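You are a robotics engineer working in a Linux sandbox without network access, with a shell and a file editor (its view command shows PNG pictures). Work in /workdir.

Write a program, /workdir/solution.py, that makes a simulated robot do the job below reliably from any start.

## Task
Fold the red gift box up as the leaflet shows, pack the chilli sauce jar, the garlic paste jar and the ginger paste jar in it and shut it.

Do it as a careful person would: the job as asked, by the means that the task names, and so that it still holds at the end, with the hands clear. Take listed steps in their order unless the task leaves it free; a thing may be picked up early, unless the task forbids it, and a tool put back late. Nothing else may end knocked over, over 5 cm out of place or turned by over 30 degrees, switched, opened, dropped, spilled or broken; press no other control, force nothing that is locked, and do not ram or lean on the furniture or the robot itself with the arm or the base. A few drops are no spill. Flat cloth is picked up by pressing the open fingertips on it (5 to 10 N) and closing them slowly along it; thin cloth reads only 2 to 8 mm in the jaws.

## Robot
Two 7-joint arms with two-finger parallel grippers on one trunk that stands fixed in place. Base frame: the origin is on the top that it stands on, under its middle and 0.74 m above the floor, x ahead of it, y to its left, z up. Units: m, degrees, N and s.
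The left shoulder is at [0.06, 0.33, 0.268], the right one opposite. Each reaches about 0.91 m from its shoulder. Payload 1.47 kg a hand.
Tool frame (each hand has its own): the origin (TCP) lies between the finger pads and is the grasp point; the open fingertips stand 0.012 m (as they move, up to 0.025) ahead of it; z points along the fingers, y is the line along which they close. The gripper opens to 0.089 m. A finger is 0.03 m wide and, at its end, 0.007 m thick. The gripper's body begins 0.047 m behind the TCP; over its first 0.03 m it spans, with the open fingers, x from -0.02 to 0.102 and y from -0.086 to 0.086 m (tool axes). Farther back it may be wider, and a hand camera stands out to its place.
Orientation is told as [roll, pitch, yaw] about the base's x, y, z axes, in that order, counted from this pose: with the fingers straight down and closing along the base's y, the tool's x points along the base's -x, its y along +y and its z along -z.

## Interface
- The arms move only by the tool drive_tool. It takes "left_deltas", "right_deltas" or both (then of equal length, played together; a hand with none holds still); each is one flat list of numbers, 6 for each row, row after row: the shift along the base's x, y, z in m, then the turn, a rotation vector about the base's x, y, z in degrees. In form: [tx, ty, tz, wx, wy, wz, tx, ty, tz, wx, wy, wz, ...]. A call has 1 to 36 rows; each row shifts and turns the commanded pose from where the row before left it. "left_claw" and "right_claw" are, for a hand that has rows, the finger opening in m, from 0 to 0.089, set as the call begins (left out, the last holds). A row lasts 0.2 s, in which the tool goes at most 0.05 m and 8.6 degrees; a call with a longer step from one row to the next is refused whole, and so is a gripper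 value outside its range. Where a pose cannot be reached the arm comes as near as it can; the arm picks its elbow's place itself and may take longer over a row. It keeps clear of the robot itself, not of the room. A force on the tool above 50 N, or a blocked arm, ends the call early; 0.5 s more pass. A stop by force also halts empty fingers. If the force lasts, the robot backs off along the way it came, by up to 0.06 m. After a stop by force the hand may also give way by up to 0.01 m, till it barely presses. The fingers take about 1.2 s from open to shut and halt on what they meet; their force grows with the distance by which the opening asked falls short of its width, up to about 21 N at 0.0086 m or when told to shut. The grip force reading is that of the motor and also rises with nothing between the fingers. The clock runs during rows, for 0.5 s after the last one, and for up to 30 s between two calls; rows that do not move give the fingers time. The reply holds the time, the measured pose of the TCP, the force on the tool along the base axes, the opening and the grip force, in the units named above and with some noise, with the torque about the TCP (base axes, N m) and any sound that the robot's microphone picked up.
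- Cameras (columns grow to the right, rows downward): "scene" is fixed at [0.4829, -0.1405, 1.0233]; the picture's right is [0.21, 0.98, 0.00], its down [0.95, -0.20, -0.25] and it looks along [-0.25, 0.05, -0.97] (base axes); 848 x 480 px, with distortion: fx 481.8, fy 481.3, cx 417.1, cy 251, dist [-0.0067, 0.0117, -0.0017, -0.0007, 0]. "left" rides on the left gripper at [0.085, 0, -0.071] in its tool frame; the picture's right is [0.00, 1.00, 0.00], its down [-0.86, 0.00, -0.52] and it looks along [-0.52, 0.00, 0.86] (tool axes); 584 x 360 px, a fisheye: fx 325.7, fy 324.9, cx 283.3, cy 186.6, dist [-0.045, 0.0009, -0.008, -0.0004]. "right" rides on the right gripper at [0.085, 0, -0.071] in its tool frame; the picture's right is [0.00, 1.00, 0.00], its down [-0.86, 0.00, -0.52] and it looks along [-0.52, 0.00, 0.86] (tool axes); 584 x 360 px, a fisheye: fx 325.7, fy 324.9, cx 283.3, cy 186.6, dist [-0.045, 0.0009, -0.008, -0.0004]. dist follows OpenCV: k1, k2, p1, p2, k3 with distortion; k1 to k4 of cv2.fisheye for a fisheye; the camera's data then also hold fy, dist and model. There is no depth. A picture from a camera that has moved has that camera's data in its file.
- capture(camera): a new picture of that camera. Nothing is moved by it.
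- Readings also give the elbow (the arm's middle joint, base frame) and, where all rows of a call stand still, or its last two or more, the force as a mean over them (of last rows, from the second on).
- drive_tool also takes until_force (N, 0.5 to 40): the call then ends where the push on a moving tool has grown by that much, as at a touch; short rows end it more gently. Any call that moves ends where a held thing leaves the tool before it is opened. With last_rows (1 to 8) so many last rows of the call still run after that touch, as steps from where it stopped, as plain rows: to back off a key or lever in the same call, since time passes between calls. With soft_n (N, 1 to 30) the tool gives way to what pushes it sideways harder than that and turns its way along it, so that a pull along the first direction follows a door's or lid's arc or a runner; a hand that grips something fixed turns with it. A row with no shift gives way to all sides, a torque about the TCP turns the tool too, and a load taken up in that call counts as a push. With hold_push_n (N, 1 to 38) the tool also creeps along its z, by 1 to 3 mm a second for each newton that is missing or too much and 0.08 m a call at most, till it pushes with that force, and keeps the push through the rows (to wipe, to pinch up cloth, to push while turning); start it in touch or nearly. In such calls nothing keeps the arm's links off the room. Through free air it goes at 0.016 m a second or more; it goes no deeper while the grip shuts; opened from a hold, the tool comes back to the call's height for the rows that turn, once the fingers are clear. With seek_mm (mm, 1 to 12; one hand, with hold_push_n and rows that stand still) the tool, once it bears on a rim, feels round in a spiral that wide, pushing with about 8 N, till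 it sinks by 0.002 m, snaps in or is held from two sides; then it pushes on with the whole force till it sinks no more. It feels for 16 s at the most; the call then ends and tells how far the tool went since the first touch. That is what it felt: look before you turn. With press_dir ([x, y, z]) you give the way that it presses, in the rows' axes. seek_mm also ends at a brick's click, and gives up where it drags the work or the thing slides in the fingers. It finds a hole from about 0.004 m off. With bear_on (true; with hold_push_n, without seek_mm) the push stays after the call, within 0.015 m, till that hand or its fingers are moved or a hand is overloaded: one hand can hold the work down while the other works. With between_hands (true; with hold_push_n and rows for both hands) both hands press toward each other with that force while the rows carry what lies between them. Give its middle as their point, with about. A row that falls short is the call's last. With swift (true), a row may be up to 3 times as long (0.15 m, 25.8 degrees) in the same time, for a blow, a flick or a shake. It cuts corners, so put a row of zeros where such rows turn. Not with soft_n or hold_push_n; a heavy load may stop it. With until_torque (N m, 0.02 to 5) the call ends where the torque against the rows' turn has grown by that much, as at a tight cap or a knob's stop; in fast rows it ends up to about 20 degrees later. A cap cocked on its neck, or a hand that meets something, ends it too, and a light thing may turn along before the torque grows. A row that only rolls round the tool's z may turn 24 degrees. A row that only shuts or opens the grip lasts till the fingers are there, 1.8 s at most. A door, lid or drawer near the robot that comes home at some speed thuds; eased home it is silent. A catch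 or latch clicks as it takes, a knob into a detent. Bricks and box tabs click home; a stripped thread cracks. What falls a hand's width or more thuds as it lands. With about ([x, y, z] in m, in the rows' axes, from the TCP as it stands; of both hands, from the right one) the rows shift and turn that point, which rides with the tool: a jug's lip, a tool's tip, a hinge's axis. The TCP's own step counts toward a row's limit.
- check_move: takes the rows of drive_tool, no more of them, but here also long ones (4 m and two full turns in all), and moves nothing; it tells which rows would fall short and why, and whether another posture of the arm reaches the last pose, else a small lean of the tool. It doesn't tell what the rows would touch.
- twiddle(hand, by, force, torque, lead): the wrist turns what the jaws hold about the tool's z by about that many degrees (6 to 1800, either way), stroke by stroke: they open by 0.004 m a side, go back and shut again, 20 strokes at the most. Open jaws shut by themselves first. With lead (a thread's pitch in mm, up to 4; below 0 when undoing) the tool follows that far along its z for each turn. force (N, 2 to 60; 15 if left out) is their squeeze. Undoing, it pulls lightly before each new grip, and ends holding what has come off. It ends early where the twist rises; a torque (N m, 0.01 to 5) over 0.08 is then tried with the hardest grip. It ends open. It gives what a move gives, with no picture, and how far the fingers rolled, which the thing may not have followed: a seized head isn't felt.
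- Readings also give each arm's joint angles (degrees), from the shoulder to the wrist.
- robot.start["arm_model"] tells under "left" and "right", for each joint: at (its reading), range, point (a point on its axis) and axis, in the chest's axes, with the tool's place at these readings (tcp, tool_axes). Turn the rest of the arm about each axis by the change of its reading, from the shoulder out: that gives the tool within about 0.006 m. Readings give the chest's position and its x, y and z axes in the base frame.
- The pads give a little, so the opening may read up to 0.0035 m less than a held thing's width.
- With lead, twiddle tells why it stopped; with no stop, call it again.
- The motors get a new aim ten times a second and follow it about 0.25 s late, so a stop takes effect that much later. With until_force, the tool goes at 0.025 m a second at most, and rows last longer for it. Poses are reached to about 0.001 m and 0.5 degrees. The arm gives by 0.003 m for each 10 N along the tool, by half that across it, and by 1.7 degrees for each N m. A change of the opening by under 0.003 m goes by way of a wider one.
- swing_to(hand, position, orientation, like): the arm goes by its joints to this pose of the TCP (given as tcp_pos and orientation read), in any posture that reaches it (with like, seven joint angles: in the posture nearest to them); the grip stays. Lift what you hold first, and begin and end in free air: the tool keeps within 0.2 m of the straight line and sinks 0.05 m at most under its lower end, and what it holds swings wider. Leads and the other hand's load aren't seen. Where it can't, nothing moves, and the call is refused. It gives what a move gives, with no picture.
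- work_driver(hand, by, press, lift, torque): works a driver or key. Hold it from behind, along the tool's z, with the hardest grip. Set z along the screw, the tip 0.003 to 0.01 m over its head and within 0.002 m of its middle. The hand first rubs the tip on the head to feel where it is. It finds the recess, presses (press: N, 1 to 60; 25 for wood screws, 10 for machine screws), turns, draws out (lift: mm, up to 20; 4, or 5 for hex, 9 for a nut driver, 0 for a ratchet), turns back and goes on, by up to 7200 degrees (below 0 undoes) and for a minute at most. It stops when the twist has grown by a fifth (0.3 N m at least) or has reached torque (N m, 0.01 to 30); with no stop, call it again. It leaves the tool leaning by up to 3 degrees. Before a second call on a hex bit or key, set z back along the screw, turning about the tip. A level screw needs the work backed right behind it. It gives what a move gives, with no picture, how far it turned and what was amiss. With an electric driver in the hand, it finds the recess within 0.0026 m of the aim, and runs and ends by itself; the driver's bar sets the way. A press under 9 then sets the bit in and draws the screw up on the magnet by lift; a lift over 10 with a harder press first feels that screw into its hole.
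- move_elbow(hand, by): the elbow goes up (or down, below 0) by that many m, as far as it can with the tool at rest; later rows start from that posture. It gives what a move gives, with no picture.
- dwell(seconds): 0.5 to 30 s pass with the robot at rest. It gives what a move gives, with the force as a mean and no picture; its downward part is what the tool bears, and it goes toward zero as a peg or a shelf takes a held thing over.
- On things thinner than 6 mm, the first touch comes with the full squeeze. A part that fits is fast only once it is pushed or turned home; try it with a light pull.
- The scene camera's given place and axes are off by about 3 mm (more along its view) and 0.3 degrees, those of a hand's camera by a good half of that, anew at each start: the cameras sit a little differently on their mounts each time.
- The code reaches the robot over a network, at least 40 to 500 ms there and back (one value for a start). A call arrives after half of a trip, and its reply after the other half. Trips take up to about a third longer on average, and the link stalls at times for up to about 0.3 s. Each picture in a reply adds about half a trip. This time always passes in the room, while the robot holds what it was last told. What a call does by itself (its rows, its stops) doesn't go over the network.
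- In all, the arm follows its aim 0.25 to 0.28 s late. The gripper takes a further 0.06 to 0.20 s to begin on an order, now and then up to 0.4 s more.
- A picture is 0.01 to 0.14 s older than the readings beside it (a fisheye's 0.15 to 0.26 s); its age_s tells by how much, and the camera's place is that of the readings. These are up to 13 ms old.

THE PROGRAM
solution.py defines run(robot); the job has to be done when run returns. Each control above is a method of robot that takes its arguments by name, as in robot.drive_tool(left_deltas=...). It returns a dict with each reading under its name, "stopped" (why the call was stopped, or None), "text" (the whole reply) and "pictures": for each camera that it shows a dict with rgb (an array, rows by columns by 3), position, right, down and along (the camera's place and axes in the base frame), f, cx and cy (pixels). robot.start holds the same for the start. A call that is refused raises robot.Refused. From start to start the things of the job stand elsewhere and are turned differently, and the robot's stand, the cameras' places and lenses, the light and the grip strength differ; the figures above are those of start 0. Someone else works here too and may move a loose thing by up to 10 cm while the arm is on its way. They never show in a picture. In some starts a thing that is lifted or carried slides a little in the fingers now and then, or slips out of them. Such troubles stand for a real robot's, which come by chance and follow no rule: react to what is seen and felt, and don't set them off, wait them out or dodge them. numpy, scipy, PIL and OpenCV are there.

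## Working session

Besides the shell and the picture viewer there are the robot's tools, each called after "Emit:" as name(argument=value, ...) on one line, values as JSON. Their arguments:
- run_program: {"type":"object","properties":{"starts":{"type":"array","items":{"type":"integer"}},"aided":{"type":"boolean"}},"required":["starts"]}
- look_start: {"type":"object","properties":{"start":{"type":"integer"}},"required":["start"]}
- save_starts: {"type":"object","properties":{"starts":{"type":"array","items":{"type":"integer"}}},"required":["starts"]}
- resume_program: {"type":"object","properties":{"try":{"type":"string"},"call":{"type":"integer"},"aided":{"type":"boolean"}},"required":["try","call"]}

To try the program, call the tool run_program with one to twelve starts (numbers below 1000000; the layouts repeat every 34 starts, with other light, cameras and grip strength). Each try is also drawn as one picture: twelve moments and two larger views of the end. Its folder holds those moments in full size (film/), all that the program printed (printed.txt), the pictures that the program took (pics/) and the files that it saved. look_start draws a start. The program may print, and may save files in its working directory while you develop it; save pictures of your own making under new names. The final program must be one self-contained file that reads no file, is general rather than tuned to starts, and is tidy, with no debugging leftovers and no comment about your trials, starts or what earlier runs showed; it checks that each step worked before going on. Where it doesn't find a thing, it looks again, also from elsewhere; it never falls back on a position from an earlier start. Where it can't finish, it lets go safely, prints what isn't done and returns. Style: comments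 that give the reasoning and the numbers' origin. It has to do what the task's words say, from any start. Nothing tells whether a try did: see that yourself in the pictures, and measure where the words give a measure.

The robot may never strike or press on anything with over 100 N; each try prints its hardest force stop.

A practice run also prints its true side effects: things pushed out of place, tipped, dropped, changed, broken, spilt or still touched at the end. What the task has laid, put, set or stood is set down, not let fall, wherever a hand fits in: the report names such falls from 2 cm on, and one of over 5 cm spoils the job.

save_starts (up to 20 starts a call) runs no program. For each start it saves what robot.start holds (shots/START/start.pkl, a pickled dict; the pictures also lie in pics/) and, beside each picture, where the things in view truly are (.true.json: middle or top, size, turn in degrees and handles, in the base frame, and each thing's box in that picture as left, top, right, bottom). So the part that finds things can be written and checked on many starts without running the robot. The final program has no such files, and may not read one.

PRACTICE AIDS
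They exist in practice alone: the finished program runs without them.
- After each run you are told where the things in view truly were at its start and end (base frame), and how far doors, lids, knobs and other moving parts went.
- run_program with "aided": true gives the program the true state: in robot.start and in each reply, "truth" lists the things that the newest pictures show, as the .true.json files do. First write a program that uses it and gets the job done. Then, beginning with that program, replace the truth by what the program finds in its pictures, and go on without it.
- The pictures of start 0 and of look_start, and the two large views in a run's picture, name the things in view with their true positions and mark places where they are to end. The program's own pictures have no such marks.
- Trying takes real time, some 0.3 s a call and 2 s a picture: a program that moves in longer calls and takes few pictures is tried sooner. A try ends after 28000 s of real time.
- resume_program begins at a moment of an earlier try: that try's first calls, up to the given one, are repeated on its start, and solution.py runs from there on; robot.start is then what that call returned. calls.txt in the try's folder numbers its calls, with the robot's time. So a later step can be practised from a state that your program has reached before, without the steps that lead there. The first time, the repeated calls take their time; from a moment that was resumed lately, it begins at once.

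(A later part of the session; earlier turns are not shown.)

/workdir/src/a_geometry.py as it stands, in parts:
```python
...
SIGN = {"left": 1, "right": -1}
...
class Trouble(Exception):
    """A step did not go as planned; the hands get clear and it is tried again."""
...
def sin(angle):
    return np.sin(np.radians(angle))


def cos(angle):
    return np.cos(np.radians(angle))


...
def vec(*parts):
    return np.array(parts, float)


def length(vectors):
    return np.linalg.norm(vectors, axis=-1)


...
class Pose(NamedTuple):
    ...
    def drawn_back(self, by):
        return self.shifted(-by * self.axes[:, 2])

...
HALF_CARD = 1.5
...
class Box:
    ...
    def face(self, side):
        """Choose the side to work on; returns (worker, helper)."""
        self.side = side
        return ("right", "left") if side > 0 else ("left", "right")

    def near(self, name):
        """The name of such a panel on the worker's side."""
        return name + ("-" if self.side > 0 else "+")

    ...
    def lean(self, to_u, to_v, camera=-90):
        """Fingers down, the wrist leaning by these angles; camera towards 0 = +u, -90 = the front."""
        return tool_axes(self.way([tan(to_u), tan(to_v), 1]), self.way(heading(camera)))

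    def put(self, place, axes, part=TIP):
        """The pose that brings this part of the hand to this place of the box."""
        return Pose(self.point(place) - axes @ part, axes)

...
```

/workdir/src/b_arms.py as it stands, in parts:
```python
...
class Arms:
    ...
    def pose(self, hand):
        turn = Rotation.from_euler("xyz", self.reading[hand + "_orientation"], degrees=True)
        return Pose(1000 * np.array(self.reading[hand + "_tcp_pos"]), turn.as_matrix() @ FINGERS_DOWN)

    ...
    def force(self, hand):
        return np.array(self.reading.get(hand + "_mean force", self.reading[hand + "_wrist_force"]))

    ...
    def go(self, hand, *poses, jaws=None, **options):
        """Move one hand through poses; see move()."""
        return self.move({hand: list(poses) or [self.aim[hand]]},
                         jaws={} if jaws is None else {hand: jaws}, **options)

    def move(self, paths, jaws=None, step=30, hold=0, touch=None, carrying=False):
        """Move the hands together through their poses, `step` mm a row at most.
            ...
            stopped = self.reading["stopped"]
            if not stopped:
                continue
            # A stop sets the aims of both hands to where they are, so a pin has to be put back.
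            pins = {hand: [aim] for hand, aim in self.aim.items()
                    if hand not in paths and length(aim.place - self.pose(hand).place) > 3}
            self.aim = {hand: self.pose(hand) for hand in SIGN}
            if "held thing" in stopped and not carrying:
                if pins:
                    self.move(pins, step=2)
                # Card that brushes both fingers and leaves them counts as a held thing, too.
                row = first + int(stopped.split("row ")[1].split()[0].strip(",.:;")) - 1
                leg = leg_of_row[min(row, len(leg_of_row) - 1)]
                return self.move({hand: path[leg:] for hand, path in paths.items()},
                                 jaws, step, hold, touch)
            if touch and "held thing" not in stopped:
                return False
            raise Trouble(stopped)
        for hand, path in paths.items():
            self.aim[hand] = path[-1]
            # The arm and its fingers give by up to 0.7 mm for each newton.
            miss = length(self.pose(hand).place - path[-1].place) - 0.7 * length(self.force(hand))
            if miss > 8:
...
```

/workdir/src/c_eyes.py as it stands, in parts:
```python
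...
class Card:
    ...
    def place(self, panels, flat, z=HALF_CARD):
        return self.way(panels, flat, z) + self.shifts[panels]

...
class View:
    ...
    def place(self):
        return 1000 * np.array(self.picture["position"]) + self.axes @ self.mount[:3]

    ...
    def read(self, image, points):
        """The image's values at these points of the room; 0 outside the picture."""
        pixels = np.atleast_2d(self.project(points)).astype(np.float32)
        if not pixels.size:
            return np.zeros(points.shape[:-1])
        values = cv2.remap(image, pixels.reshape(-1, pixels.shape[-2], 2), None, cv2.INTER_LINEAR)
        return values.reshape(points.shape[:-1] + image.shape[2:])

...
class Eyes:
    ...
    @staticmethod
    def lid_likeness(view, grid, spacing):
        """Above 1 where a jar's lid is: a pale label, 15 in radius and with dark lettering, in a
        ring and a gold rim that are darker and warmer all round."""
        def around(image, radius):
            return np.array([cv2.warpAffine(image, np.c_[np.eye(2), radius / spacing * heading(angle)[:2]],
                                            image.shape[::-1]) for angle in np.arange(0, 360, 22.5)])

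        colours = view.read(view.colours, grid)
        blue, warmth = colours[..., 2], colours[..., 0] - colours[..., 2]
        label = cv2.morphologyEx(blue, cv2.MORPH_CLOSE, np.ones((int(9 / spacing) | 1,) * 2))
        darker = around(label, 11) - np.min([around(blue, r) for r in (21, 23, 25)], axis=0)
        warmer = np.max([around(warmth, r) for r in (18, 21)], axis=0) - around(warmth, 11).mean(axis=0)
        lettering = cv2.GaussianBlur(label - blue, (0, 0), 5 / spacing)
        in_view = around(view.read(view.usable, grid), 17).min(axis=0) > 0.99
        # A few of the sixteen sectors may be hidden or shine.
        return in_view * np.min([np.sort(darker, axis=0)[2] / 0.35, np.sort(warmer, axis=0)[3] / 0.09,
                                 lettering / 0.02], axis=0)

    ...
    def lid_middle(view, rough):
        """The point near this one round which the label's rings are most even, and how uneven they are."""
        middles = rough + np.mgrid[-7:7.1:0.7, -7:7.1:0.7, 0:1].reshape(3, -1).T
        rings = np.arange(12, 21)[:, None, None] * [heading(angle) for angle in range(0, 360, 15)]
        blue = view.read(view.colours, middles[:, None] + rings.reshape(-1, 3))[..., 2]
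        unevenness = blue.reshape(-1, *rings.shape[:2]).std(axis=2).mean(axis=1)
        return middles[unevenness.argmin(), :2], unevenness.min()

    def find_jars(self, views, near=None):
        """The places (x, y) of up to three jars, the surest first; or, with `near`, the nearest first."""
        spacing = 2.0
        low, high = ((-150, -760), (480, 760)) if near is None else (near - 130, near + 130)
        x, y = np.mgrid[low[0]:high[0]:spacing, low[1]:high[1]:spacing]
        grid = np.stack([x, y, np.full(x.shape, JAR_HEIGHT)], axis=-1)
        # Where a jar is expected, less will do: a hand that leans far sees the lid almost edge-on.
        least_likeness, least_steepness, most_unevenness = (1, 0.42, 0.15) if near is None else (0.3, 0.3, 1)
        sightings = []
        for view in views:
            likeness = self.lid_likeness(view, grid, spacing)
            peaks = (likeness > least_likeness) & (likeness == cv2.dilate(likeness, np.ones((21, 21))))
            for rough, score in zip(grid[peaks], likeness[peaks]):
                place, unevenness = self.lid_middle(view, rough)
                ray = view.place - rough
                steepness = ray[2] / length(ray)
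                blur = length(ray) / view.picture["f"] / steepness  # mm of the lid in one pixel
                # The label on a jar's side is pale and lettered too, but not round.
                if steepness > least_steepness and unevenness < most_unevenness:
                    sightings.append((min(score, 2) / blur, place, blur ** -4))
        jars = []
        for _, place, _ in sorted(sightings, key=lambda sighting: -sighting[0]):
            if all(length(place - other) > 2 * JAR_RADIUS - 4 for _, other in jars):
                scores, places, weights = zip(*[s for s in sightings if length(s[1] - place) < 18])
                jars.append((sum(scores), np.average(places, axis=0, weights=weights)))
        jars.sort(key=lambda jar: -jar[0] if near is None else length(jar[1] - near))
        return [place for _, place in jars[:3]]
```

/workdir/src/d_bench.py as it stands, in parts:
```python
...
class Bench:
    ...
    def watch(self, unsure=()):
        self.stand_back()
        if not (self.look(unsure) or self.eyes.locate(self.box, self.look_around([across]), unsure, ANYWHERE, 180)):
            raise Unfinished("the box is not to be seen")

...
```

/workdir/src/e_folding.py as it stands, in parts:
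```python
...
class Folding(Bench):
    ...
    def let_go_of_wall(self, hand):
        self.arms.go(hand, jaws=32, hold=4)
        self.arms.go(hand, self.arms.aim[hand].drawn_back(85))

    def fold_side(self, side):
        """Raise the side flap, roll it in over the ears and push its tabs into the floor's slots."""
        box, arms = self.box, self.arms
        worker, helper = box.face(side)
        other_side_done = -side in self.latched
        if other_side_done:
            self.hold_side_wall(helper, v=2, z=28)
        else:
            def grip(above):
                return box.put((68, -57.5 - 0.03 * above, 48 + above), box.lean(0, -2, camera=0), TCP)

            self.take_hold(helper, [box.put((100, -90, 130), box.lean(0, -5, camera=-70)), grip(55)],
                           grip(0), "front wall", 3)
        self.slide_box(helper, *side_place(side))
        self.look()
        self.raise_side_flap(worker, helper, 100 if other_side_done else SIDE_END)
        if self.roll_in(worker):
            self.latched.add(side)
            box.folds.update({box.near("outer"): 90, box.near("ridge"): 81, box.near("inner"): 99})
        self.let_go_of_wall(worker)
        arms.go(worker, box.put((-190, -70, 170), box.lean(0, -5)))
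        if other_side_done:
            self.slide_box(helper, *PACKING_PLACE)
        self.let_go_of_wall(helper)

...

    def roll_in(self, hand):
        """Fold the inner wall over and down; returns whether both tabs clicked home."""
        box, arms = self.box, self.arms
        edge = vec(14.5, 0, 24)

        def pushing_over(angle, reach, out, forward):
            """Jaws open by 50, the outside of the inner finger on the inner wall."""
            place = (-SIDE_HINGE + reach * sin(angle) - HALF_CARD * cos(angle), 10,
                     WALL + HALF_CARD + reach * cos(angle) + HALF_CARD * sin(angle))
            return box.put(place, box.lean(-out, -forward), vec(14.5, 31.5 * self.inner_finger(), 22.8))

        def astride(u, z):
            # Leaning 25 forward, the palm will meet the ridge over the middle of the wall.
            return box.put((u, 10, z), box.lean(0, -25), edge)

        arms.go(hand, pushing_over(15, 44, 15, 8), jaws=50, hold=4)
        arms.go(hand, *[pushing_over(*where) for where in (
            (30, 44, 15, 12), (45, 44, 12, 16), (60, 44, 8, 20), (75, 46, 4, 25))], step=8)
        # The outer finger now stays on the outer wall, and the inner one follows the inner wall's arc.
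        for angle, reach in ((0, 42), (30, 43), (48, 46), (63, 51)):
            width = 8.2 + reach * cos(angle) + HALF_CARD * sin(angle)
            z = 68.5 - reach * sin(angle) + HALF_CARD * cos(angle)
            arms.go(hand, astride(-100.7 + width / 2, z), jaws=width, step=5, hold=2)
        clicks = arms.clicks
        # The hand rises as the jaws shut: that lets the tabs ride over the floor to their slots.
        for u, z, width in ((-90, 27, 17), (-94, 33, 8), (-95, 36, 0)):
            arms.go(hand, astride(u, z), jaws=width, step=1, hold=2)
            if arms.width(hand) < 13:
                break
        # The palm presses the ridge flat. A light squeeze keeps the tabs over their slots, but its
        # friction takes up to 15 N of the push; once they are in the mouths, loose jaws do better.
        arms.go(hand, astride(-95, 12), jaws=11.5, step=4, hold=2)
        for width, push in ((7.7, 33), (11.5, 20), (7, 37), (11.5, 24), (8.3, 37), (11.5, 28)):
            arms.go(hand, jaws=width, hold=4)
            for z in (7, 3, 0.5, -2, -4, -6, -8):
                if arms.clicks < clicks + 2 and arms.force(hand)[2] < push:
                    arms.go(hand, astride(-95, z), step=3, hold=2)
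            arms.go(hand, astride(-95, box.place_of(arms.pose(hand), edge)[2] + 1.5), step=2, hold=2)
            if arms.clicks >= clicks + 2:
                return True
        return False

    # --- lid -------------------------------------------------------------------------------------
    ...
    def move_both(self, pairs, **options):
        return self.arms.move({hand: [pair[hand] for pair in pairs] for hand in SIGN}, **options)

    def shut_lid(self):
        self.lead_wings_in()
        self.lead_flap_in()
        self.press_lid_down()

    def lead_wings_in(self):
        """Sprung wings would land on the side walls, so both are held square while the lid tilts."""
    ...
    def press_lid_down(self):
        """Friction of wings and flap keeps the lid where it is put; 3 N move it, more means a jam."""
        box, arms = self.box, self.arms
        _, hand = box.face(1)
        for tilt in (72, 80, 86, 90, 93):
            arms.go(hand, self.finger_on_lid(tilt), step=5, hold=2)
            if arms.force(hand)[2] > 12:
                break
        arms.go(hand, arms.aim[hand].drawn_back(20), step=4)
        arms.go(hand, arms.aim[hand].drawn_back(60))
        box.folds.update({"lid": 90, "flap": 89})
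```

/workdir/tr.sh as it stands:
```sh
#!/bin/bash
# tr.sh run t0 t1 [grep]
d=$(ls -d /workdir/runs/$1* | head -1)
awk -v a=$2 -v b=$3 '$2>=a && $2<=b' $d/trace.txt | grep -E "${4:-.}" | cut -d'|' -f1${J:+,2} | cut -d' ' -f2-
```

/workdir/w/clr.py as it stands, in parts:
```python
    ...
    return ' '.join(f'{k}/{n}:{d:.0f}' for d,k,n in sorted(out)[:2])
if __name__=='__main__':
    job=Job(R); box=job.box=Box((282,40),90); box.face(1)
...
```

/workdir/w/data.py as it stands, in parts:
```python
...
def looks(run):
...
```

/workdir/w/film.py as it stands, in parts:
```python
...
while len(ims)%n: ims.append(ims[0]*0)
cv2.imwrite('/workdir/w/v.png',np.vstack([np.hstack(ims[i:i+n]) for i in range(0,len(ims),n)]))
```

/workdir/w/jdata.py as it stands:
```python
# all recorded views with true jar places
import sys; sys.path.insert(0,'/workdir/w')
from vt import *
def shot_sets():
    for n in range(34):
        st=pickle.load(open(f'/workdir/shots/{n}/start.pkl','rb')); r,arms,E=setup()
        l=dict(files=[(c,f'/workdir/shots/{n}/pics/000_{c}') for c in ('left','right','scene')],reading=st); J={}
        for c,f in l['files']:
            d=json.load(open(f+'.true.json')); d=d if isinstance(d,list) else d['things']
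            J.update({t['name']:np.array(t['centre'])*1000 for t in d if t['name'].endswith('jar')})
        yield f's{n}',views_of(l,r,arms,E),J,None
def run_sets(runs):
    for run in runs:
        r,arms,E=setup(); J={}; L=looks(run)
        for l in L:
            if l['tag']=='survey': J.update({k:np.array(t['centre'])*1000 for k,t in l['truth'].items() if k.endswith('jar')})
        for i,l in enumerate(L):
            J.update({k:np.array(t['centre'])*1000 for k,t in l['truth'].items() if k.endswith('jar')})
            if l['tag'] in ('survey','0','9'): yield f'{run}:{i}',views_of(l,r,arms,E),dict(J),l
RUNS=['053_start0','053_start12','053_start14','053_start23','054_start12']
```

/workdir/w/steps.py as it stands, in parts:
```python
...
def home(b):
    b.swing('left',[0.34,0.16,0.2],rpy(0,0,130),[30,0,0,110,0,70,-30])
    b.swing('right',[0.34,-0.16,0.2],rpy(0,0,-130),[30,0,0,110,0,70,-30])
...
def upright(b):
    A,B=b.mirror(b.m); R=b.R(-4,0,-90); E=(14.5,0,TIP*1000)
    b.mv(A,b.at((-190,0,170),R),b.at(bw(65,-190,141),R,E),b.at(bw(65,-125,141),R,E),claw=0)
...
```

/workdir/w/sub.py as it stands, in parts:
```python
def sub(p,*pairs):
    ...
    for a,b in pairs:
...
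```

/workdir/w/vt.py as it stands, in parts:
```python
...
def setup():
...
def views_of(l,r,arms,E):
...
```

```bash
cd /workdir && cat w/dev.py; cat build.py; cat w/jt.py
```

```text
# ======================= development harness (never part of the final file) =======================
import pickle, base64, json, zlib, copy, time as _time
TN={'front wall':'front','back wall':'back','lid':'lid','tuck flap':'flap'}
for _s,_e in (('left','-'),('right','+')):
    for _a,_b in (('front ear','front ear'),('back ear','back ear'),('lid wing','wing'),('outer wall','outer'),('wall top','ridge'),('inner wall','inner')): TN[_s+' '+_a]=_b+_e
class Spy:
    def __init__(s,r): s.r=r; s.start=r.start; s.Refused=r.Refused; s.truth={}; s.fresh={}; s.shots=[]; s.t=0; s.n=0; s.fmax=0; s.ymax=0
    def __getattr__(s,k):
        def f(**kw):
            o=getattr(s.r,k)(**kw); s.n+=1
            if 'time_s' in o: s.t=o['time_s']
            if 'left_elbow' in o: s.last=o; P,X,_=s.job.arms.skeleton('left',np.array(o['left_joint angles'])); s.ymax=max(s.ymax,(P[3,1]+130*abs(X[3,1])+58*length(X[3,[0,2]]))/1000)
            if k=='capture':
                t={x['name'].replace('red gift box ',''):x for x in o.get('truth') or []}; s.truth.update(t); s.fresh.update(t)
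                s.shots.append((kw['camera'],int(o['pictures'][kw['camera']]['rgb'].sum())))
            elif k!='check_move':
                s.fresh={}
                import sys; fr=sys._getframe(1); names=[]
                while fr and len(names)<3:
                    if fr.f_code.co_name not in ('move','go','note','<lambda>','carry_out','run','move_both'): names.append(fr.f_code.co_name)
                    fr=fr.f_back
                with open('trace.txt','a') as tf: tf.write(f"{s.n} {s.t:.0f} {'<'.join(names[:2])} "+' '.join(h[0].upper()+('*' if h+'_deltas' in kw else ' ')+','.join(f'{x*1000:.0f}' for x in o[h+'_tcp_pos'])+' F'+','.join(f'{x:.0f}' for x in o.get(h+'_mean force',o[h+'_wrist_force']))+f" w{o[h+'_width']*1000:.1f}" for h in SIGN)+f" ey{o['left_elbow'][1]*1000:.0f},{o['right_elbow'][1]*1000:.0f} {(o['stopped'] or '')[:60]} |{o['left_joint angles']}{o['right_joint angles']}\n")
                if o.get('stopped') and 'until_force' not in kw and 'held thing' not in o['stopped']: print('  STOP',s.t,o['stopped'][:90])
                for l in o['text'].split('\n'):
                    if l.startswith('heard'): log('  **',l,s.t)
            return o
        return f
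def log(*a,**k):
    with open('log.txt','a') as f: print(*a,file=f)
def true_box(t):
    if 'red gift box' not in t: return None
    loc={'left outer wall':(-98.3,0),'right outer wall':(98.3,0),'front wall':(0,-56.5),'back wall':(0,56.5)}
    A=[(0,0)]; W=[t['red gift box']['centre'][:2]]
    for k in loc:
        if k in t: A.append(loc[k]); W.append(t[k]['pivot'][:2])
    A=np.array(A,float)@[1,1j]; W=np.array(W)@[1000,1000j]
    a=np.angle(((W-W.mean())*np.conj(A-A.mean())).sum()+8000*np.exp(1j*np.radians(t['red gift box']['yaw'])))
    c=(W-A*np.exp(1j*a)).mean(); return vec(c.real,c.imag,0),float(np.degrees(a))
def true_folds(t): return {TN[k]:x['now'] for k,x in t.items() if k in TN and 'now' in x}
def short(f): return ' '.join(f"{''.join(w[0] for w in k.rstrip('+-').split())+k[-1]*(k[-1] in '+-') if k!='flap' else 'tf'}={v:.0f}" for k,v in sorted(f.items()) if abs(v)>1.5)
def install(job,spy):
    E=job.eyes; look0=E.look; recs=[]
    def look(*a,**k):
        n=len(spy.shots); v=look0(*a,**k)
        with open('looks.pkl','ab') as f: pickle.dump(dict(t=spy.t,tag=getattr(job,'tag',''),shots=spy.shots[n:],truth=dict(spy.fresh),reading={k:x for k,x in job.arms.reading.items() if k not in ('pictures','text','truth')},folds=dict(job.box.folds) if job.box else None,box=(job.box.centre,job.box.yaw) if job.box else None),f)
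        return v
    E.look=look; fit0=E.fit
    def fit(*a,**k): E.last=fit0(*a,**k); return E.last
    E.fit=fit
    if USE_TRUTH:
        def locate(box,views,unsure=()):
            tb=true_box(spy.fresh) or true_box(spy.truth); box.centre,box.yaw=tb; box.folds.update(true_folds(spy.fresh))
            if 'lid' not in spy.fresh and box.folds['wing-']>80 and 'lid' in unsure: box.folds['lid']=90
            return True
        E.locate=locate; E.calibrate=lambda *a:None
        E.has_moved=lambda box,views:bool(true_box(spy.fresh)) and length(true_box(spy.fresh)[0]-box.centre)>8
        def find_jars(views,near=None):
            J=[vec(*x['centre'][:2])*1000 for k,x in spy.truth.items() if k.endswith('jar')]
            return J if near is None else sorted(J,key=lambda j:length(j-near))[:1]
        E.find_jars=find_jars
def report(job,spy,tag):
    b=job.box; tb=true_box(spy.fresh); tf=true_folds(spy.fresh)
    err='' if not tb else ' err %.1f %.1f %.2f'%(*(b.centre-tb[0])[:2],b.yaw-tb[1])
    est={k:b.folds[k] for k in b.folds if not tf or (k in tf and abs(tf[k]-b.folds[k])>4)}
    (print if 'FAIL' in tag or spy.ymax>job.left_wall/1000-0.01 else log)(f"[{spy.t:.0f}s] {tag}: box {b.centre[0]:.0f},{b.centre[1]:.0f},{b.yaw:.0f}{'' if USE_TRUTH else err} {short(tf)}{' | est '+short(est) if est and not USE_TRUTH else ''} ey{spy.ymax:.2f}",flush=True); spy.ymax=0
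def mark(job,spy,name):
    job.arms.note(spy.dwell(seconds=0.5))
    st={k:v for k,v in job.__dict__.items() if k not in ('arms','eyes','views','box')}
    ey={k:v for k,v in job.eyes.__dict__.items() if k not in ('robot','arms') and not callable(v)}
    blob=base64.b64encode(zlib.compress(pickle.dumps((st,job.box.__dict__,ey,{h:tuple(p) for h,p in job.arms.aim.items()},spy.truth,spy.start['arm_model'])))).decode()
    with open('marks.txt','a') as f: f.write(json.dumps([name,spy.t,blob])+'\n')
def run(robot):
    spy=Spy(robot); first=0
    if RESUME:
        st,bx,ey,aim,spy.truth,spy.start['arm_model']=pickle.loads(zlib.decompress(base64.b64decode(RESUME[2])))
    job=spy.job=Job(spy); install(job,spy); steps=job.steps()
    if RESUME:
        job.__dict__.update(st); job.box=Box((0,0),0); job.box.__dict__.update(bx); job.eyes.__dict__.update(ey); job.arms.aim={h:Pose(*p) for h,p in aim.items()}; first=int(RESUME[0])
    else:
        job.tag='survey'; job.survey(); report(job,spy,'survey'); log('jars',np.round(job.jars).astype(int).tolist(),'wall',job.left_wall)
    if "HOOK" in globals():
        try: HOOK(job,spy)
        except SystemExit: return
    try:
        for i in range(first,min(LAST+1,len(steps))):
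            job.tag=str(i); mark(job,spy,str(i)); job.carry_out(steps[i]); report(job,spy,f'{i} {steps[i].what}')
            if steps[i].with_jars: log('  jars',np.round(job.jars).astype(int).tolist(),np.round(job.packed).astype(int).tolist())
    except (Unfinished,Trouble,robot.Refused) as e:
        report(job,spy,f'FAILED at {i}: {e}'); job.get_clear()
    print('ended',job.tag,'calls',spy.n,'cpu',round(_time.process_time()))
#!/usr/bin/env python3
# build.py final | build.py [truth] [last=N] [from=RUN:STEP] [hook=file]
import sys,glob,json,os,py_compile
src=''.join(open(f).read() for f in sorted(glob.glob('/workdir/src/*.py'))); a=dict((x.split('=')+[1])[:2] for x in sys.argv[1:])
if 'final' not in a:
    R=None
    if 'from' in a:
        r,k=a['from'].split(':'); d=sorted(glob.glob(f'/workdir/runs/{r}*'))[0]
        R=[m for m in map(json.loads,open(d+'/marks.txt')) if m[0]==k][-1]
        c=min((c for c in (l.split() for l in open(d+'/calls.txt')) if c[3]=='dwell'),key=lambda c:abs(float(c[1])-R[1])); print('try',d[9:],'call',c[0])
    src+=open('/workdir/w/dev.py').read()+(open(a['hook']).read() if 'hook' in a else '')+f"\nUSE_TRUTH={'truth' in a}; LAST={a.get('last',99)}; RESUME={R!r}\n"
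open('/workdir/solution.py','w').write(src); py_compile.compile('/workdir/solution.py',doraise=True)
import sys; sys.path.insert(0,'/workdir/w')
from jdata import *
import itertools
r,arms,E=setup()
def test(name,V,J,near=None):
    t=time.time(); P=E.find_jars(V,near)
    print(name,''.join(v.camera[0] for v in V),[f"{min(length(p-q[:2]) for q in J.values()):.1f}" for p in P],f'{time.time()-t:.1f}s',end=' | ')
if len(sys.argv)<2:
  for name,V,J,l in shot_sets(): test(name,V,J)
for run in sys.argv[1:] or RUNS:
    print()
    S=list(run_sets([run])); sv=[s for s in S if s[3]['tag']=='survey']
    if sv:
        V=sum((s[1] for s in sv),[]); box=Box((0,0),0); E.mounts={c:np.zeros(6) for c in E.mounts}
        for v in V: v.mount=E.mounts[v.camera]
        E.find_box(box,V); E.calibrate(box,V); test(run,V,sv[0][2])
    for name,V,J,l in S:
        for v in V: v.mount=E.mounts[v.camera]
        if l['tag']=='survey': continue
        near=arms.pose('left').place[:2] if 0 else None
        if len(V)==1: near=np.array(l['reading'][V[0].camera+'_tcp_pos'][:2])*1000
        test(name[-2:],V,J,near)
```

```bash
cd /workdir && cat > w/near.py <<'EOF'
import sys,glob,os; sys.path.insert(0,'/workdir/w')
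from jdata import *
def near_views(runs):
    r,arms,E=setup(); out=[]
    for run in runs:
        L=looks(run); last=None; J={}
        for i,l in enumerate(L):
            J.update({k:np.array(t['centre'])[:2]*1000 for k,t in l['truth'].items() if k.endswith('jar')})
            if len(l['files'])==1 and l['tag']!='survey':
                v=views_of(l,r,arms,E)[0]; p=arms.pose(v.camera).place[:2]
                if last is not None and length(p-last)<5 or arms.pose(v.camera).place[2]>120: continue
                last=p; k=min(J,key=lambda k:length(J[k]-p)) if J else None
                out.append((run,i,v,p,k,J.get(k)))
    return E,out
if __name__=='__main__':
    runs=[os.path.basename(d) for p in sys.argv[1].split(',') for d in sorted(glob.glob(f'/workdir/runs/{p}*'))]
    E,N=near_views(runs); ims=[]
    for run,i,v,p,k,q in N:
        x,y=np.mgrid[-36:36:0.6,-36:36:0.6]; g=np.stack([x+q[0],y+q[1],0*x+40],-1)
        im=v.read(v.picture['rgb'].astype(np.float32),g).astype(np.uint8).copy()
        x,y=np.mgrid[-60:60:2.,-60:60:2.]; Lk=E.lid_likeness(v,np.stack([x+q[0],y+q[1],0*x+40],-1),2.)
        cv2.putText(im,f'{run[9:]} {Lk[27:34,27:34].max():.1f}',(2,12),0,0.42,(0,255,0),1); ims.append(im)
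    while len(ims)%12: ims.append(ims[0]*0)
    cv2.imwrite('/workdir/w/v.png',np.vstack([np.hstack(ims[i:i+12]) for i in range(0,len(ims),12)])[...,::-1])
EOF
python3 w/near.py 061,059
```

```text
(no output)
```

View /workdir/w/v.png

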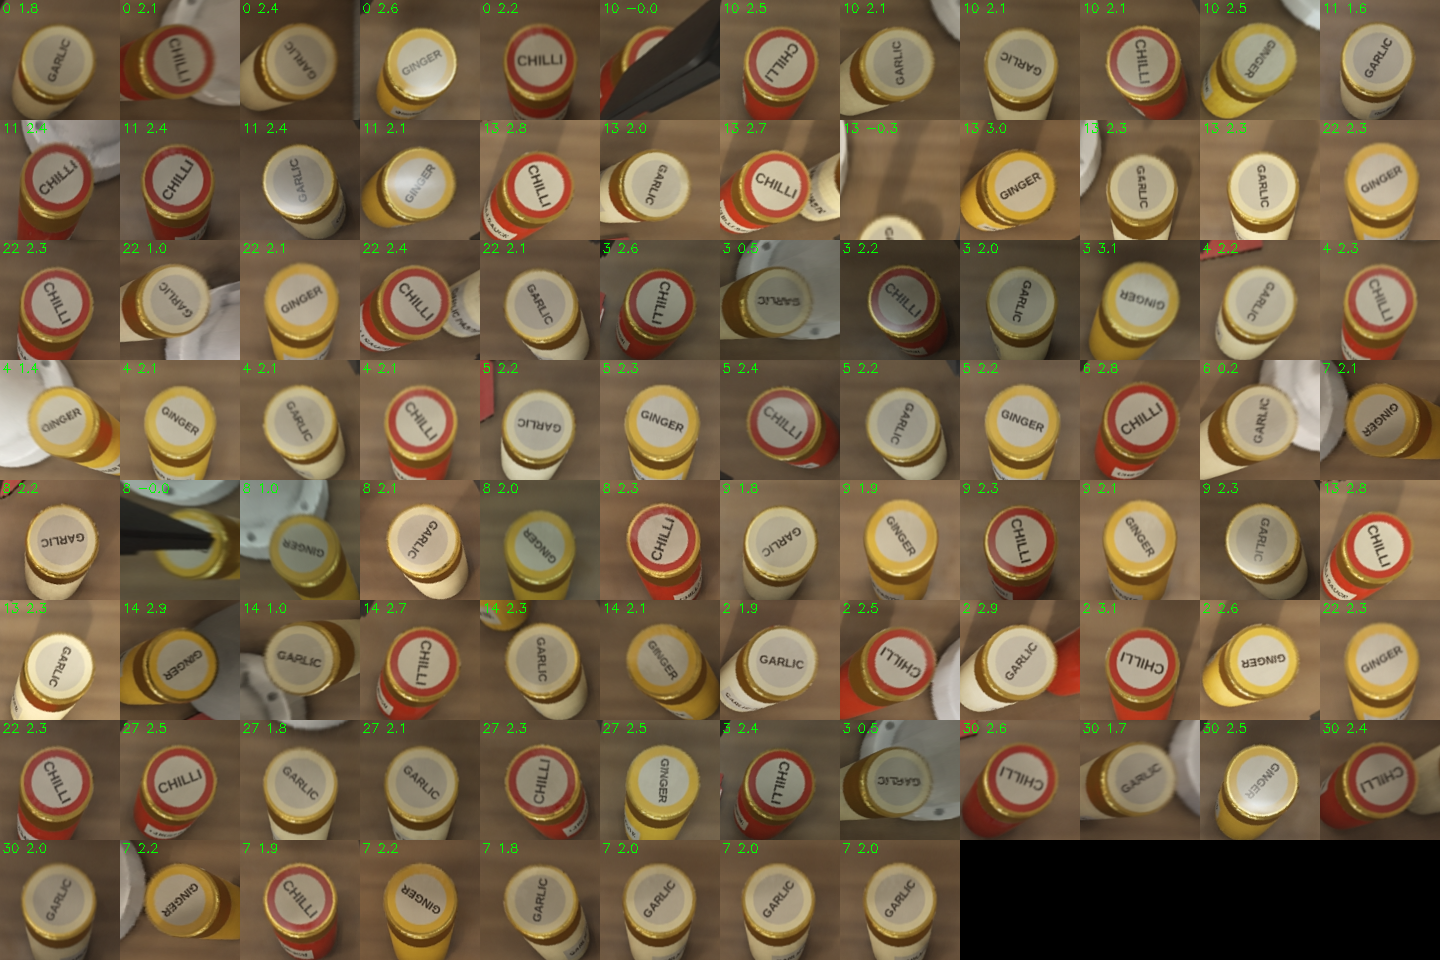

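```bash
cd /workdir && cat w/sub.py && python3 - <<'EOF'
import sys; sys.path.insert(0,'/workdir/w')
from sub import sub
sub('c_eyes.py',
('''    def lid_likeness(view, grid, spacing):
        """Above 1 where a jar's lid is: a pale label, 15 in radius and with dark lettering, in a
        ring and a gold rim that are darker and warmer all round."""''',
'''    def lid_likeness(view, grid, spacing, spared=2):
        """Above 1 where a jar's lid is: a pale label, 15 in radius and with dark lettering, in a ring
        and a gold rim that are darker and warmer all round, but for `spared` of sixteen sectors."""'''),
('''        # A few of the sixteen sectors may be hidden or shine.
        return in_view * np.min([np.sort(darker, axis=0)[2] / 0.35, np.sort(warmer, axis=0)[3] / 0.09,
                                 lettering / 0.02], axis=0)''',
'''        return in_view * np.min([np.sort(darker, axis=0)[spared] / 0.35, np.sort(warmer, axis=0)[spared + 1] / 0.09,
                                 lettering / 0.02], axis=0)'''),
('''        # Where a jar is expected, less will do: a hand that leans far sees the lid almost edge-on.
        least_likeness, least_steepness, most_unevenness = (1, 0.42, 0.15) if near is None else (0.3, 0.3, 1)''',
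'''        # Where a jar is expected, less will do: a hand that leans far sees the lid almost edge-on,
        # and its far rim against the arm's white base.
        spared, least_likeness, least_steepness, most_unevenness = (2, 1, 0.42, 0.15) if near is None else (6, 0.7, 0.3, 0.3)'''),
('self.lid_likeness(view, grid, spacing)','self.lid_likeness(view, grid, spacing, spared)'))
EOF
cat > w/near2.py <<'EOF'
from near import *
runs=[os.path.basename(d) for p in sys.argv[1].split(',') for d in sorted(glob.glob(f'/workdir/runs/{p}*'))]
E,N=near_views(runs)
for run,i,v,p,k,q in N:
    x,y=np.mgrid[-60:60:2.,-60:60:2.]; Lk=E.lid_likeness(v,np.stack([x+q[0],y+q[1],0*x+40],-1),2.,6)
    P=E.find_jars([v],p)
    e=length(P[0]-q) if P else 99; un=E.lid_middle(v,vec(*q,40))[1]
    if e>2 or Lk[27:34,27:34].max()<1.7 or un>0.16 or len(P)>1: print(run,i,k[:6],f'L{Lk[27:34,27:34].max():.1f} un{un:.2f} err{e:.1f} moved{length(p-q):.0f}',[np.round(a-p).tolist() for a in P[1:]])
print(len(N))
EOF
cd w && python3 near2.py 061,059,056
```

```text
def sub(p,*pairs):
    p='/workdir/src/'+p; s=open(p).read()
    for a,b in pairs:
        assert s.count(a)==1,(p,a,s.count(a)); s=s.replace(a,b)
    open(p,'w').write(s)
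061_start0 31 ginger L2.8 un0.20 err4.5 moved2 []
061_start10 4 chilli L0.0 un0.16 err99.0 moved82 []
061_start10 31 garlic L2.3 un0.06 err1.8 moved1 [[28.0, 97.0]]
061_start10 33 chilli L2.4 un0.21 err3.8 moved1 []
061_start11 4 garlic L2.3 un0.04 err2.2 moved3 [[-89.0, -9.0]]
061_start11 31 garlic L2.6 un0.19 err1.3 moved3 []
061_start11 33 ginger L2.1 un0.15 err3.0 moved4 [[-106.0, -106.0]]
061_start13 4 chilli L3.4 un0.09 err3.6 moved0 []
061_start13 7 garlic L2.3 un0.08 err4.2 moved0 [[15.0, -49.0]]
061_start13 32 chilli L2.9 un0.10 err4.1 moved2 [[-8.0, 66.0]]
061_start13 35 garlic L0.0 un0.09 err41.6 moved98 []
061_start13 38 ginger L3.3 un0.08 err3.4 moved3 []
061_start13 40 garlic L2.8 un0.07 err3.7 moved2 []
061_start13 42 garlic L2.8 un0.05 err4.0 moved2 []
061_start22 6 chilli L2.7 un0.11 err2.7 moved1 []
061_start22 8 garlic L2.2 un0.06 err2.3 moved2 [[-35.0, 76.0]]
061_start22 33 chilli L2.7 un0.08 err3.3 moved1 [[-13.0, 70.0]]
061_start22 35 garlic L2.5 un0.05 err2.2 moved1 []
061_start3 4 chilli L3.2 un0.21 err1.3 moved1 []
061_start3 6 garlic L1.8 un0.09 err5.0 moved3 [[3.0, -53.0]]
061_start3 29 chilli L2.4 un0.27 err3.7 moved2 []
061_start3 31 garlic L2.4 un0.07 err0.6 moved3 [[-119.0, -35.0]]
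061_start5 4 garlic L2.5 un0.04 err2.6 moved2 []
061_start5 29 chilli L2.8 un0.17 err1.6 moved2 []
061_start6 6 garlic L2.2 un0.05 err2.1 moved1 []
061_start8 4 garlic L2.5 un0.08 err0.8 moved3 [[80.0, 93.0]]
061_start8 6 ginger L-0.0 un0.38 err99.0 moved70 []
061_start8 8 ginger L1.9 un0.12 err4.9 moved3 [[29.0, -99.0]]
061_start8 33 ginger L2.3 un0.09 err3.1 moved1 [[32.0, -70.0]]
061_start9 6 ginger L2.5 un0.11 err2.5 moved2 []
061_start9 29 chilli L3.3 un0.28 err0.1 moved2 [[5.0, 101.0]]
061_start9 31 ginger L2.4 un0.10 err2.3 moved3 []
061_start9 33 garlic L2.6 un0.16 err1.1 moved1 []
059_start13 10 chilli L3.4 un0.11 err3.8 moved2 []
059_start13 17 garlic L2.5 un0.09 err3.2 moved2 [[-56.0, -106.0]]
059_start14 4 ginger L3.2 un0.12 err2.9 moved1 [[-105.0, -65.0]]
059_start14 35 chilli L3.1 un0.14 err2.5 moved1 [[-62.0, 40.0]]
059_start14 37 garlic L2.6 un0.05 err1.3 moved0 [[-73.0, -45.0], [89.0, -9.0]]
059_start2 29 garlic L3.4 un0.06 err0.6 moved1 [[-13.0, 71.0]]
059_start22 6 chilli L2.7 un0.12 err2.6 moved1 []
059_start3 4 chilli L3.5 un0.18 err1.5 moved3 []
059_start3 6 garlic L1.0 un0.08 err3.3 moved1 [[4.0, -53.0]]
059_start30 4 chilli L2.9 un0.09 err1.5 moved2 [[71.0, 1.0]]
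059_start30 29 ginger L3.1 un0.19 err3.4 moved1 [[86.0, 113.0]]
059_start30 31 chilli L2.6 un0.07 err1.2 moved1 [[-12.0, 69.0]]
059_start7 27 chilli L2.0 un0.13 err0.9 moved3 [[-55.0, 1.0], [-103.0, -2.0]]
059_start7 29 ginger L2.6 un0.11 err0.3 moved1 [[28.0, -71.0], [71.0, -65.0]]
056_start14 5 ginger L3.2 un0.12 err3.3 moved1 [[-106.0, -65.0]]
056_start14 7 garlic L2.4 un0.05 err0.5 moved2 [[-1.0, -105.0]]
056_start19 4 ginger L2.4 un0.13 err2.1 moved0 []
056_start19 6 chilli L2.9 un0.11 err0.6 moved2 [[-3.0, 69.0]]
056_start19 29 ginger L2.3 un0.11 err2.2 moved2 [[69.0, -57.0], [25.0, -88.0]]
056_start19 31 chilli L2.7 un0.17 err1.1 moved3 []
056_start19 33 garlic L2.1 un0.06 err2.0 moved1 []
056_start27 4 chilli L2.9 un0.17 err0.8 moved2 []
056_start3 4 chilli L3.4 un0.23 err1.1 moved3 []
056_start7 27 chilli L2.2 un0.22 err3.4 moved0 [[-103.0, -4.0]]
056_start7 35 chilli L2.4 un0.27 err4.2 moved6 [[-99.0, -3.0]]
056_start7 39 chilli L2.3 un0.21 err3.7 moved2 [[-54.0, -3.0], [-103.0, -6.0]]
107
```

```bash
cd /workdir && sed -i 's/(6, 0.7, 0.3, 0.3)/(6, 0.7, 0.3, 0.4)/' src/c_eyes.py && for d in runs/061_*; do echo -n "$d: "; grep -E "^\[[0-9]+s\] (7|8|9|10|11) " $d/log.txt | sed -E 's/\| est.*//' | grep -oE "\] [0-9]+ | r[+-]=[0-9]+" | tr -d '\n'; echo; done; ./tr.sh 061_start13 500 720 roll_in | grep -B6 -A0 -E "w(9|10|11)\.[0-9] (R|ey)" | tail -22 | cut -c1-150; grep heard runs/061_start13/log.txt
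```

```text
runs/061_start0: ] 7  r+=88] 8  r+=86 r-=80] 9  r+=86 r-=80] 10  r+=84 r-=80] 11  r+=84 r-=81
runs/061_start10: ] 7  r+=84] 8  r+=83 r-=74] 9  r+=83 r-=74] 10  r+=82 r-=74] 11  r+=81 r-=75
runs/061_start11: ] 7  r+=81] 8  r+=79 r-=80] 9  r+=79 r-=80] 10  r+=77 r-=80] 11  r+=77 r-=81
runs/061_start13: ] 7  r+=79] 8  r+=77 r-=80] 9  r+=77 r-=80] 10  r+=75 r-=80] 11  r+=74 r-=80
runs/061_start22: ] 7  r+=88] 8  r+=86 r-=80] 9  r+=86 r-=80] 10  r+=85 r-=80] 11  r+=84 r-=80
runs/061_start3: ] 7  r+=83] 8  r+=82 r-=80] 9  r+=82 r-=80] 10  r+=80 r-=80] 11  r+=80 r-=80
runs/061_start4: ] 7  r+=84] 8  r+=83 r-=80] 9  r+=83 r-=80] 10  r+=81 r-=80] 11  r+=81 r-=80
runs/061_start5: ] 7  r+=82] 8  r+=81 r-=80] 9  r+=81 r-=80] 10  r+=79 r-=80] 11  r+=78 r-=80
runs/061_start6: 
runs/061_start7: 
runs/061_start8: ] 7  r+=80] 8  r+=77 r-=80] 9  r+=77 r-=80] 10  r+=76 r-=80] 11  r+=75 r-=80
runs/061_start9: ] 7  r+=80] 8  r+=79 r-=80] 9  r+=79 r-=80] 10  r+=78 r-=80] 11  r+=77 r-=80
530 roll_in<fold_side L*254,65,52 F-0,-1,2 w33.3 R 291,-98,49 F-0,-0,5 w2.7 ey288,-309  
533 roll_in<fold_side L*256,70,55 F1,1,-1 w18.6 R 291,-99,49 F-0,-2,5 w3.5 ey287,-307  
536 roll_in<fold_side L*256,75,61 F1,0,-4 w9.7 R 291,-98,49 F-1,-1,6 w3.5 ey286,-311  
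538 roll_in<fold_side L*257,76,42 F-0,-1,1 w11.8 R 291,-98,49 F-0,1,4 w2.7 ey286,-310  
539 roll_in<fold_side L*257,76,41 F-0,-0,-0 w9.3 R 291,-98,49 F0,1,4 w2.7 ey286,-310  
541 roll_in<fold_side L*257,76,40 F-2,1,10 w9.3 R 292,-98,49 F0,1,4 w2.7 ey289,-310  
542 roll_in<fold_side L*258,75,38 F-4,3,18 w9.3 R 292,-98,49 F0,1,4 w2.7 ey285,-310  
543 roll_in<fold_side L*258,75,37 F-5,6,24 w9.3 R 292,-98,49 F1,1,4 w2.7 ey285,-310  
544 roll_in<fold_side L*259,75,36 F-7,6,28 w9.3 R 292,-98,49 F1,1,4 w2.7 ey285,-310  
546 roll_in<fold_side L*258,75,39 F1,-2,0 w9.4 R 291,-98,49 F-0,2,4 w3.2 ey286,-310  
585 roll_in<fold_side L 240,117,47 F-1,1,0 w9.6 R*254,-105,125 F-0,-1,0 w50.4 ey304,-365  
587 roll_in<fold_side L 240,117,47 F-0,1,2 w9.6 R*256,-68,105 F-1,-1,3 w50.4 ey304,-296  
589 roll_in<fold_side L 240,117,47 F0,1,0 w9.6 R*253,-56,98 F0,-1,2 w50.4 ey304,-286  
591 roll_in<fold_side L 240,117,47 F0,-0,0 w9.6 R*254,-59,77 F1,1,3 w46.5 ey304,-279  
592 roll_in<fold_side L 240,117,47 F-0,-0,0 w9.6 R*254,-60,64 F1,1,2 w40.9 ey304,-273  
594 roll_in<fold_side L 240,117,47 F0,-0,0 w9.6 R*254,-64,52 F-0,1,1 w32.9 ey304,-270  
597 roll_in<fold_side L 240,117,47 F1,-0,-0 w9.6 R*256,-70,55 F-1,0,-1 w20.5 ey306,-271  
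600 roll_in<fold_side L 240,117,48 F-0,2,2 w9.6 R*257,-74,61 F0,-2,-3 w10.5 ey303,-278  
602 roll_in<fold_side L 240,117,47 F0,-1,0 w9.6 R*258,-75,40 F0,2,1 w12.0 ey306,-268  
604 roll_in<fold_side L 240,117,47 F0,-2,0 w9.6 R*258,-75,40 F-0,2,0 w9.7 ey306,-267  
605 roll_in<fold_side L 240,117,47 F0,-1,0 w9.6 R*258,-74,38 F-1,-1,10 w9.7 ey306,-268  
606 roll_in<fold_side L 240,117,47 F-0,-2,1 w9.6 R*257,-75,40 F0,2,-0 w9.7 ey306,-270  
  ** heard: click, click 544.4
  ** heard: click, click 604.8
```

```bash
cd /workdir && python3 - <<'EOF'
import sys; sys.path.insert(0,'/workdir/w')
from sub import sub
sub('b_arms.py',
('''                if pins:
                    self.move(pins, step=2)
                # Card that brushes both fingers and leaves them counts as a held thing, too.
''','''                if pins:
                    self.move(pins, step=2)
                # Card that brushes both fingers and leaves them counts as a held thing, too. The move
                # goes on, unless it was a hard push: that would be built up again on top of what is left.
                if any(length(self.force(hand)) > 15 for hand in paths):
                    return True
'''))
sub('e_folding.py',
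('''        self.arms.go(hand, jaws=32, hold=4)
        self.arms.go(hand, self.arms.aim[hand].drawn_back(85))
''','''        self.arms.go(hand, jaws=min(89, self.arms.width(hand) + 24), hold=4)
        self.arms.go(hand, self.arms.aim[hand].drawn_back(85))
'''),
('''        if self.roll_in(worker):
            self.latched.add(side)
            box.folds.update({box.near("outer"): 90, box.near("ridge"): 81, box.near("inner"): 99})
        self.let_go_of_wall(worker)
''','''        both_tabs = arms.clicks + 2
        try:
            self.roll_in(worker, lambda: arms.clicks >= both_tabs)
        finally:
            if arms.clicks >= both_tabs:
                self.latched.add(side)
                box.folds.update({box.near("outer"): 90, box.near("ridge"): 81, box.near("inner"): 99})
        self.let_go_of_wall(worker)
'''),
('''    def roll_in(self, hand):
        """Fold the inner wall over and down; returns whether both tabs clicked home."""''',
'''    def roll_in(self, hand, clicked):
        """Fold the inner wall over and down, till both tabs have clicked home."""'''),
('''        # The outer finger now stays on the outer wall, and the inner one follows the inner wall's arc.
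        for angle, reach in ((0, 42), (30, 43), (48, 46), (63, 51)):
            width = 8.2 + reach * cos(angle) + HALF_CARD * sin(angle)
            z = 68.5 - reach * sin(angle) + HALF_CARD * cos(angle)
            arms.go(hand, astride(-100.7 + width / 2, z), jaws=width, step=5, hold=2)
        clicks = arms.clicks
''','''        # The inner finger follows the inner wall's arc. The outer one leaves a gap till it is past the
        # top of the outer wall, and then holds that upright.
        for angle, reach, gap in ((0, 42, 7), (30, 43, 7), (48, 46, 2), (63, 51, 0)):
            width = gap + 8.2 + reach * cos(angle) + HALF_CARD * sin(angle)
            z = 68.5 - reach * sin(angle) + HALF_CARD * cos(angle)
            arms.go(hand, astride(-100.7 - gap + width / 2, z), jaws=width, step=5, hold=2)
'''),
('''                if arms.clicks < clicks + 2 and arms.force(hand)[2] < push:''','''                if not clicked() and arms.force(hand)[2] < push:'''),
('''            if arms.clicks >= clicks + 2:
                return True
        return False
''','''            if clicked():
                return
'''),
('''        self.press_lid_down()
''','''        self.press_lid_down()
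        self.press_ridges_down()
'''),
('''            if arms.force(hand)[2] > 12:
                break
        arms.go(hand, arms.aim[hand].drawn_back(20), step=4)
        arms.go(hand, arms.aim[hand].drawn_back(60))
        box.folds.update({"lid": 90, "flap": 89})
''','''            if arms.force(hand)[2] > 12:
                if tilt < 86:
                    raise Trouble("the lid is jammed")
                break
        arms.go(hand, arms.aim[hand].drawn_back(20), step=4)
        arms.go(hand, arms.aim[hand].drawn_back(60))
        box.folds.update({"lid": 90, "flap": 89})

    def press_ridges_down(self):
        """Each pinch of a side wall has eased its tabs up a little; a fingertip seats them again."""
        box, arms = self.box, self.arms
        self.watch(["lid"])

        def on_ridges(z):
            return {hand: box.put((96 * end, 0, z), box.lean(0, 0)) for hand, end in zip(box.face(1), (-1, 1))}

        self.move_both([on_ridges(130), on_ridges(76)], jaws=dict.fromkeys(SIGN, 0), hold=2)
        for z in range(68, 56, -2):
            self.move_both([on_ridges(z)], step=3, hold=2)
            print(z, [arms.force(hand).round() for hand in SIGN])
            if max(arms.force(hand)[2] for hand in SIGN) > 20:
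                break
        self.move_both([on_ridges(76), on_ridges(130)], step=10)
'''))
EOF
cat w/clr.py | head -40; ./build.py from=061_start10:8
```

```text
import sys,pickle,glob; sys.path.insert(0,'/workdir/w')
exec(''.join(open(f).read() for f in sorted(glob.glob('/workdir/src/*.py'))))
class R:
    start=pickle.load(open('/workdir/shots/0/start.pkl','rb')); Refused=KeyError
    def check_move(**k): return {'text':''}
def hp(width=0,sp=4):
    links=np.interp(width,[0,89],[50,86])
    B={'body':((-22,22),(-52,52),(-77,-47)),'body2':((-37,37),(-52,52),(-160,-77)),'up':((-50,50),(-50,50),(-290,-160)),'block':((-55,-30),(-16,16),(-120,-73)),'cam':((75,110),(-18,18),(-98,-60)),'links':((-18,18),(-links,links),(-55,-32)),'link2':((-16,16),(-20-width/2,20+width/2),(-32,-15))}
    return {k:np.stack(np.meshgrid(*[np.linspace(a,b,2+int(abs(b-a)/sp)) for a,b in bl]),-1).reshape(-1,3) for k,bl in B.items()}
from scipy.spatial import cKDTree
G=np.mgrid[-234:235:3,-122:292:3].reshape(2,-1).T.astype(float); PN=BLANK.panel_at(G); G=G[PN>=0]; PN=PN[PN>=0]
def gaps(box,folds,pose,width=0):
    t=cKDTree(Card(box.centre,box.yaw,{**box.folds,**folds}).place(PN,G)); out=[]
    for k,P in hp(width).items():
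        d,i=t.query(pose.place+P@pose.axes.T); out.append((d.min()-1.5,k,BLANK.names[PN[i[d.argmin()]]]))
    return ' '.join(f'{k}/{n}:{d:.0f}' for d,k,n in sorted(out)[:2])
if __name__=='__main__':
    job=Job(R); box=job.box=Box((282,40),90); box.face(1)
    job.arms.reading=dict(R.start); job.arms.reading.update({'right_joint angles':POSTURE['right']})
    def old(angle,reach,u,lean,dz): return box.put(on_wall(1,angle,u,reach)-UP*dz,box.lean(lean,0),NEAR_EDGE)
    for name,U,L in (('old',([90,130],[-132,-115]),([0,1],[-4,-4])),('new',([50,80,115,140],[-132,-106,-100,-110]),([50,80,115,140],[-4,-28,-26,-4]))):
        poses=[]; print(name)
        for a in np.arange(45,141,7.5):
            p=old(a,156 if a<=90 else 141,np.interp(a,*U),np.interp(a,*L),np.interp(a,[35,50,90],[22,18,15]) if a<=90 else 0); poses.append(p)
            e=np.array(list(job.arms.elbows('right',[box.put((-150,-40,200),p.axes),box.put((-215,60,200),box.lean(-4,0)),box.put((-190,170,190),box.lean(-4,0))]+poses)))
            print(a,round(np.interp(a,*U)),round(np.interp(a,*L)),gaps(box,{'back':a,'front':26},p),'j4 %.0f'%e[-1,0])
try runs/061_start10 call 334
```

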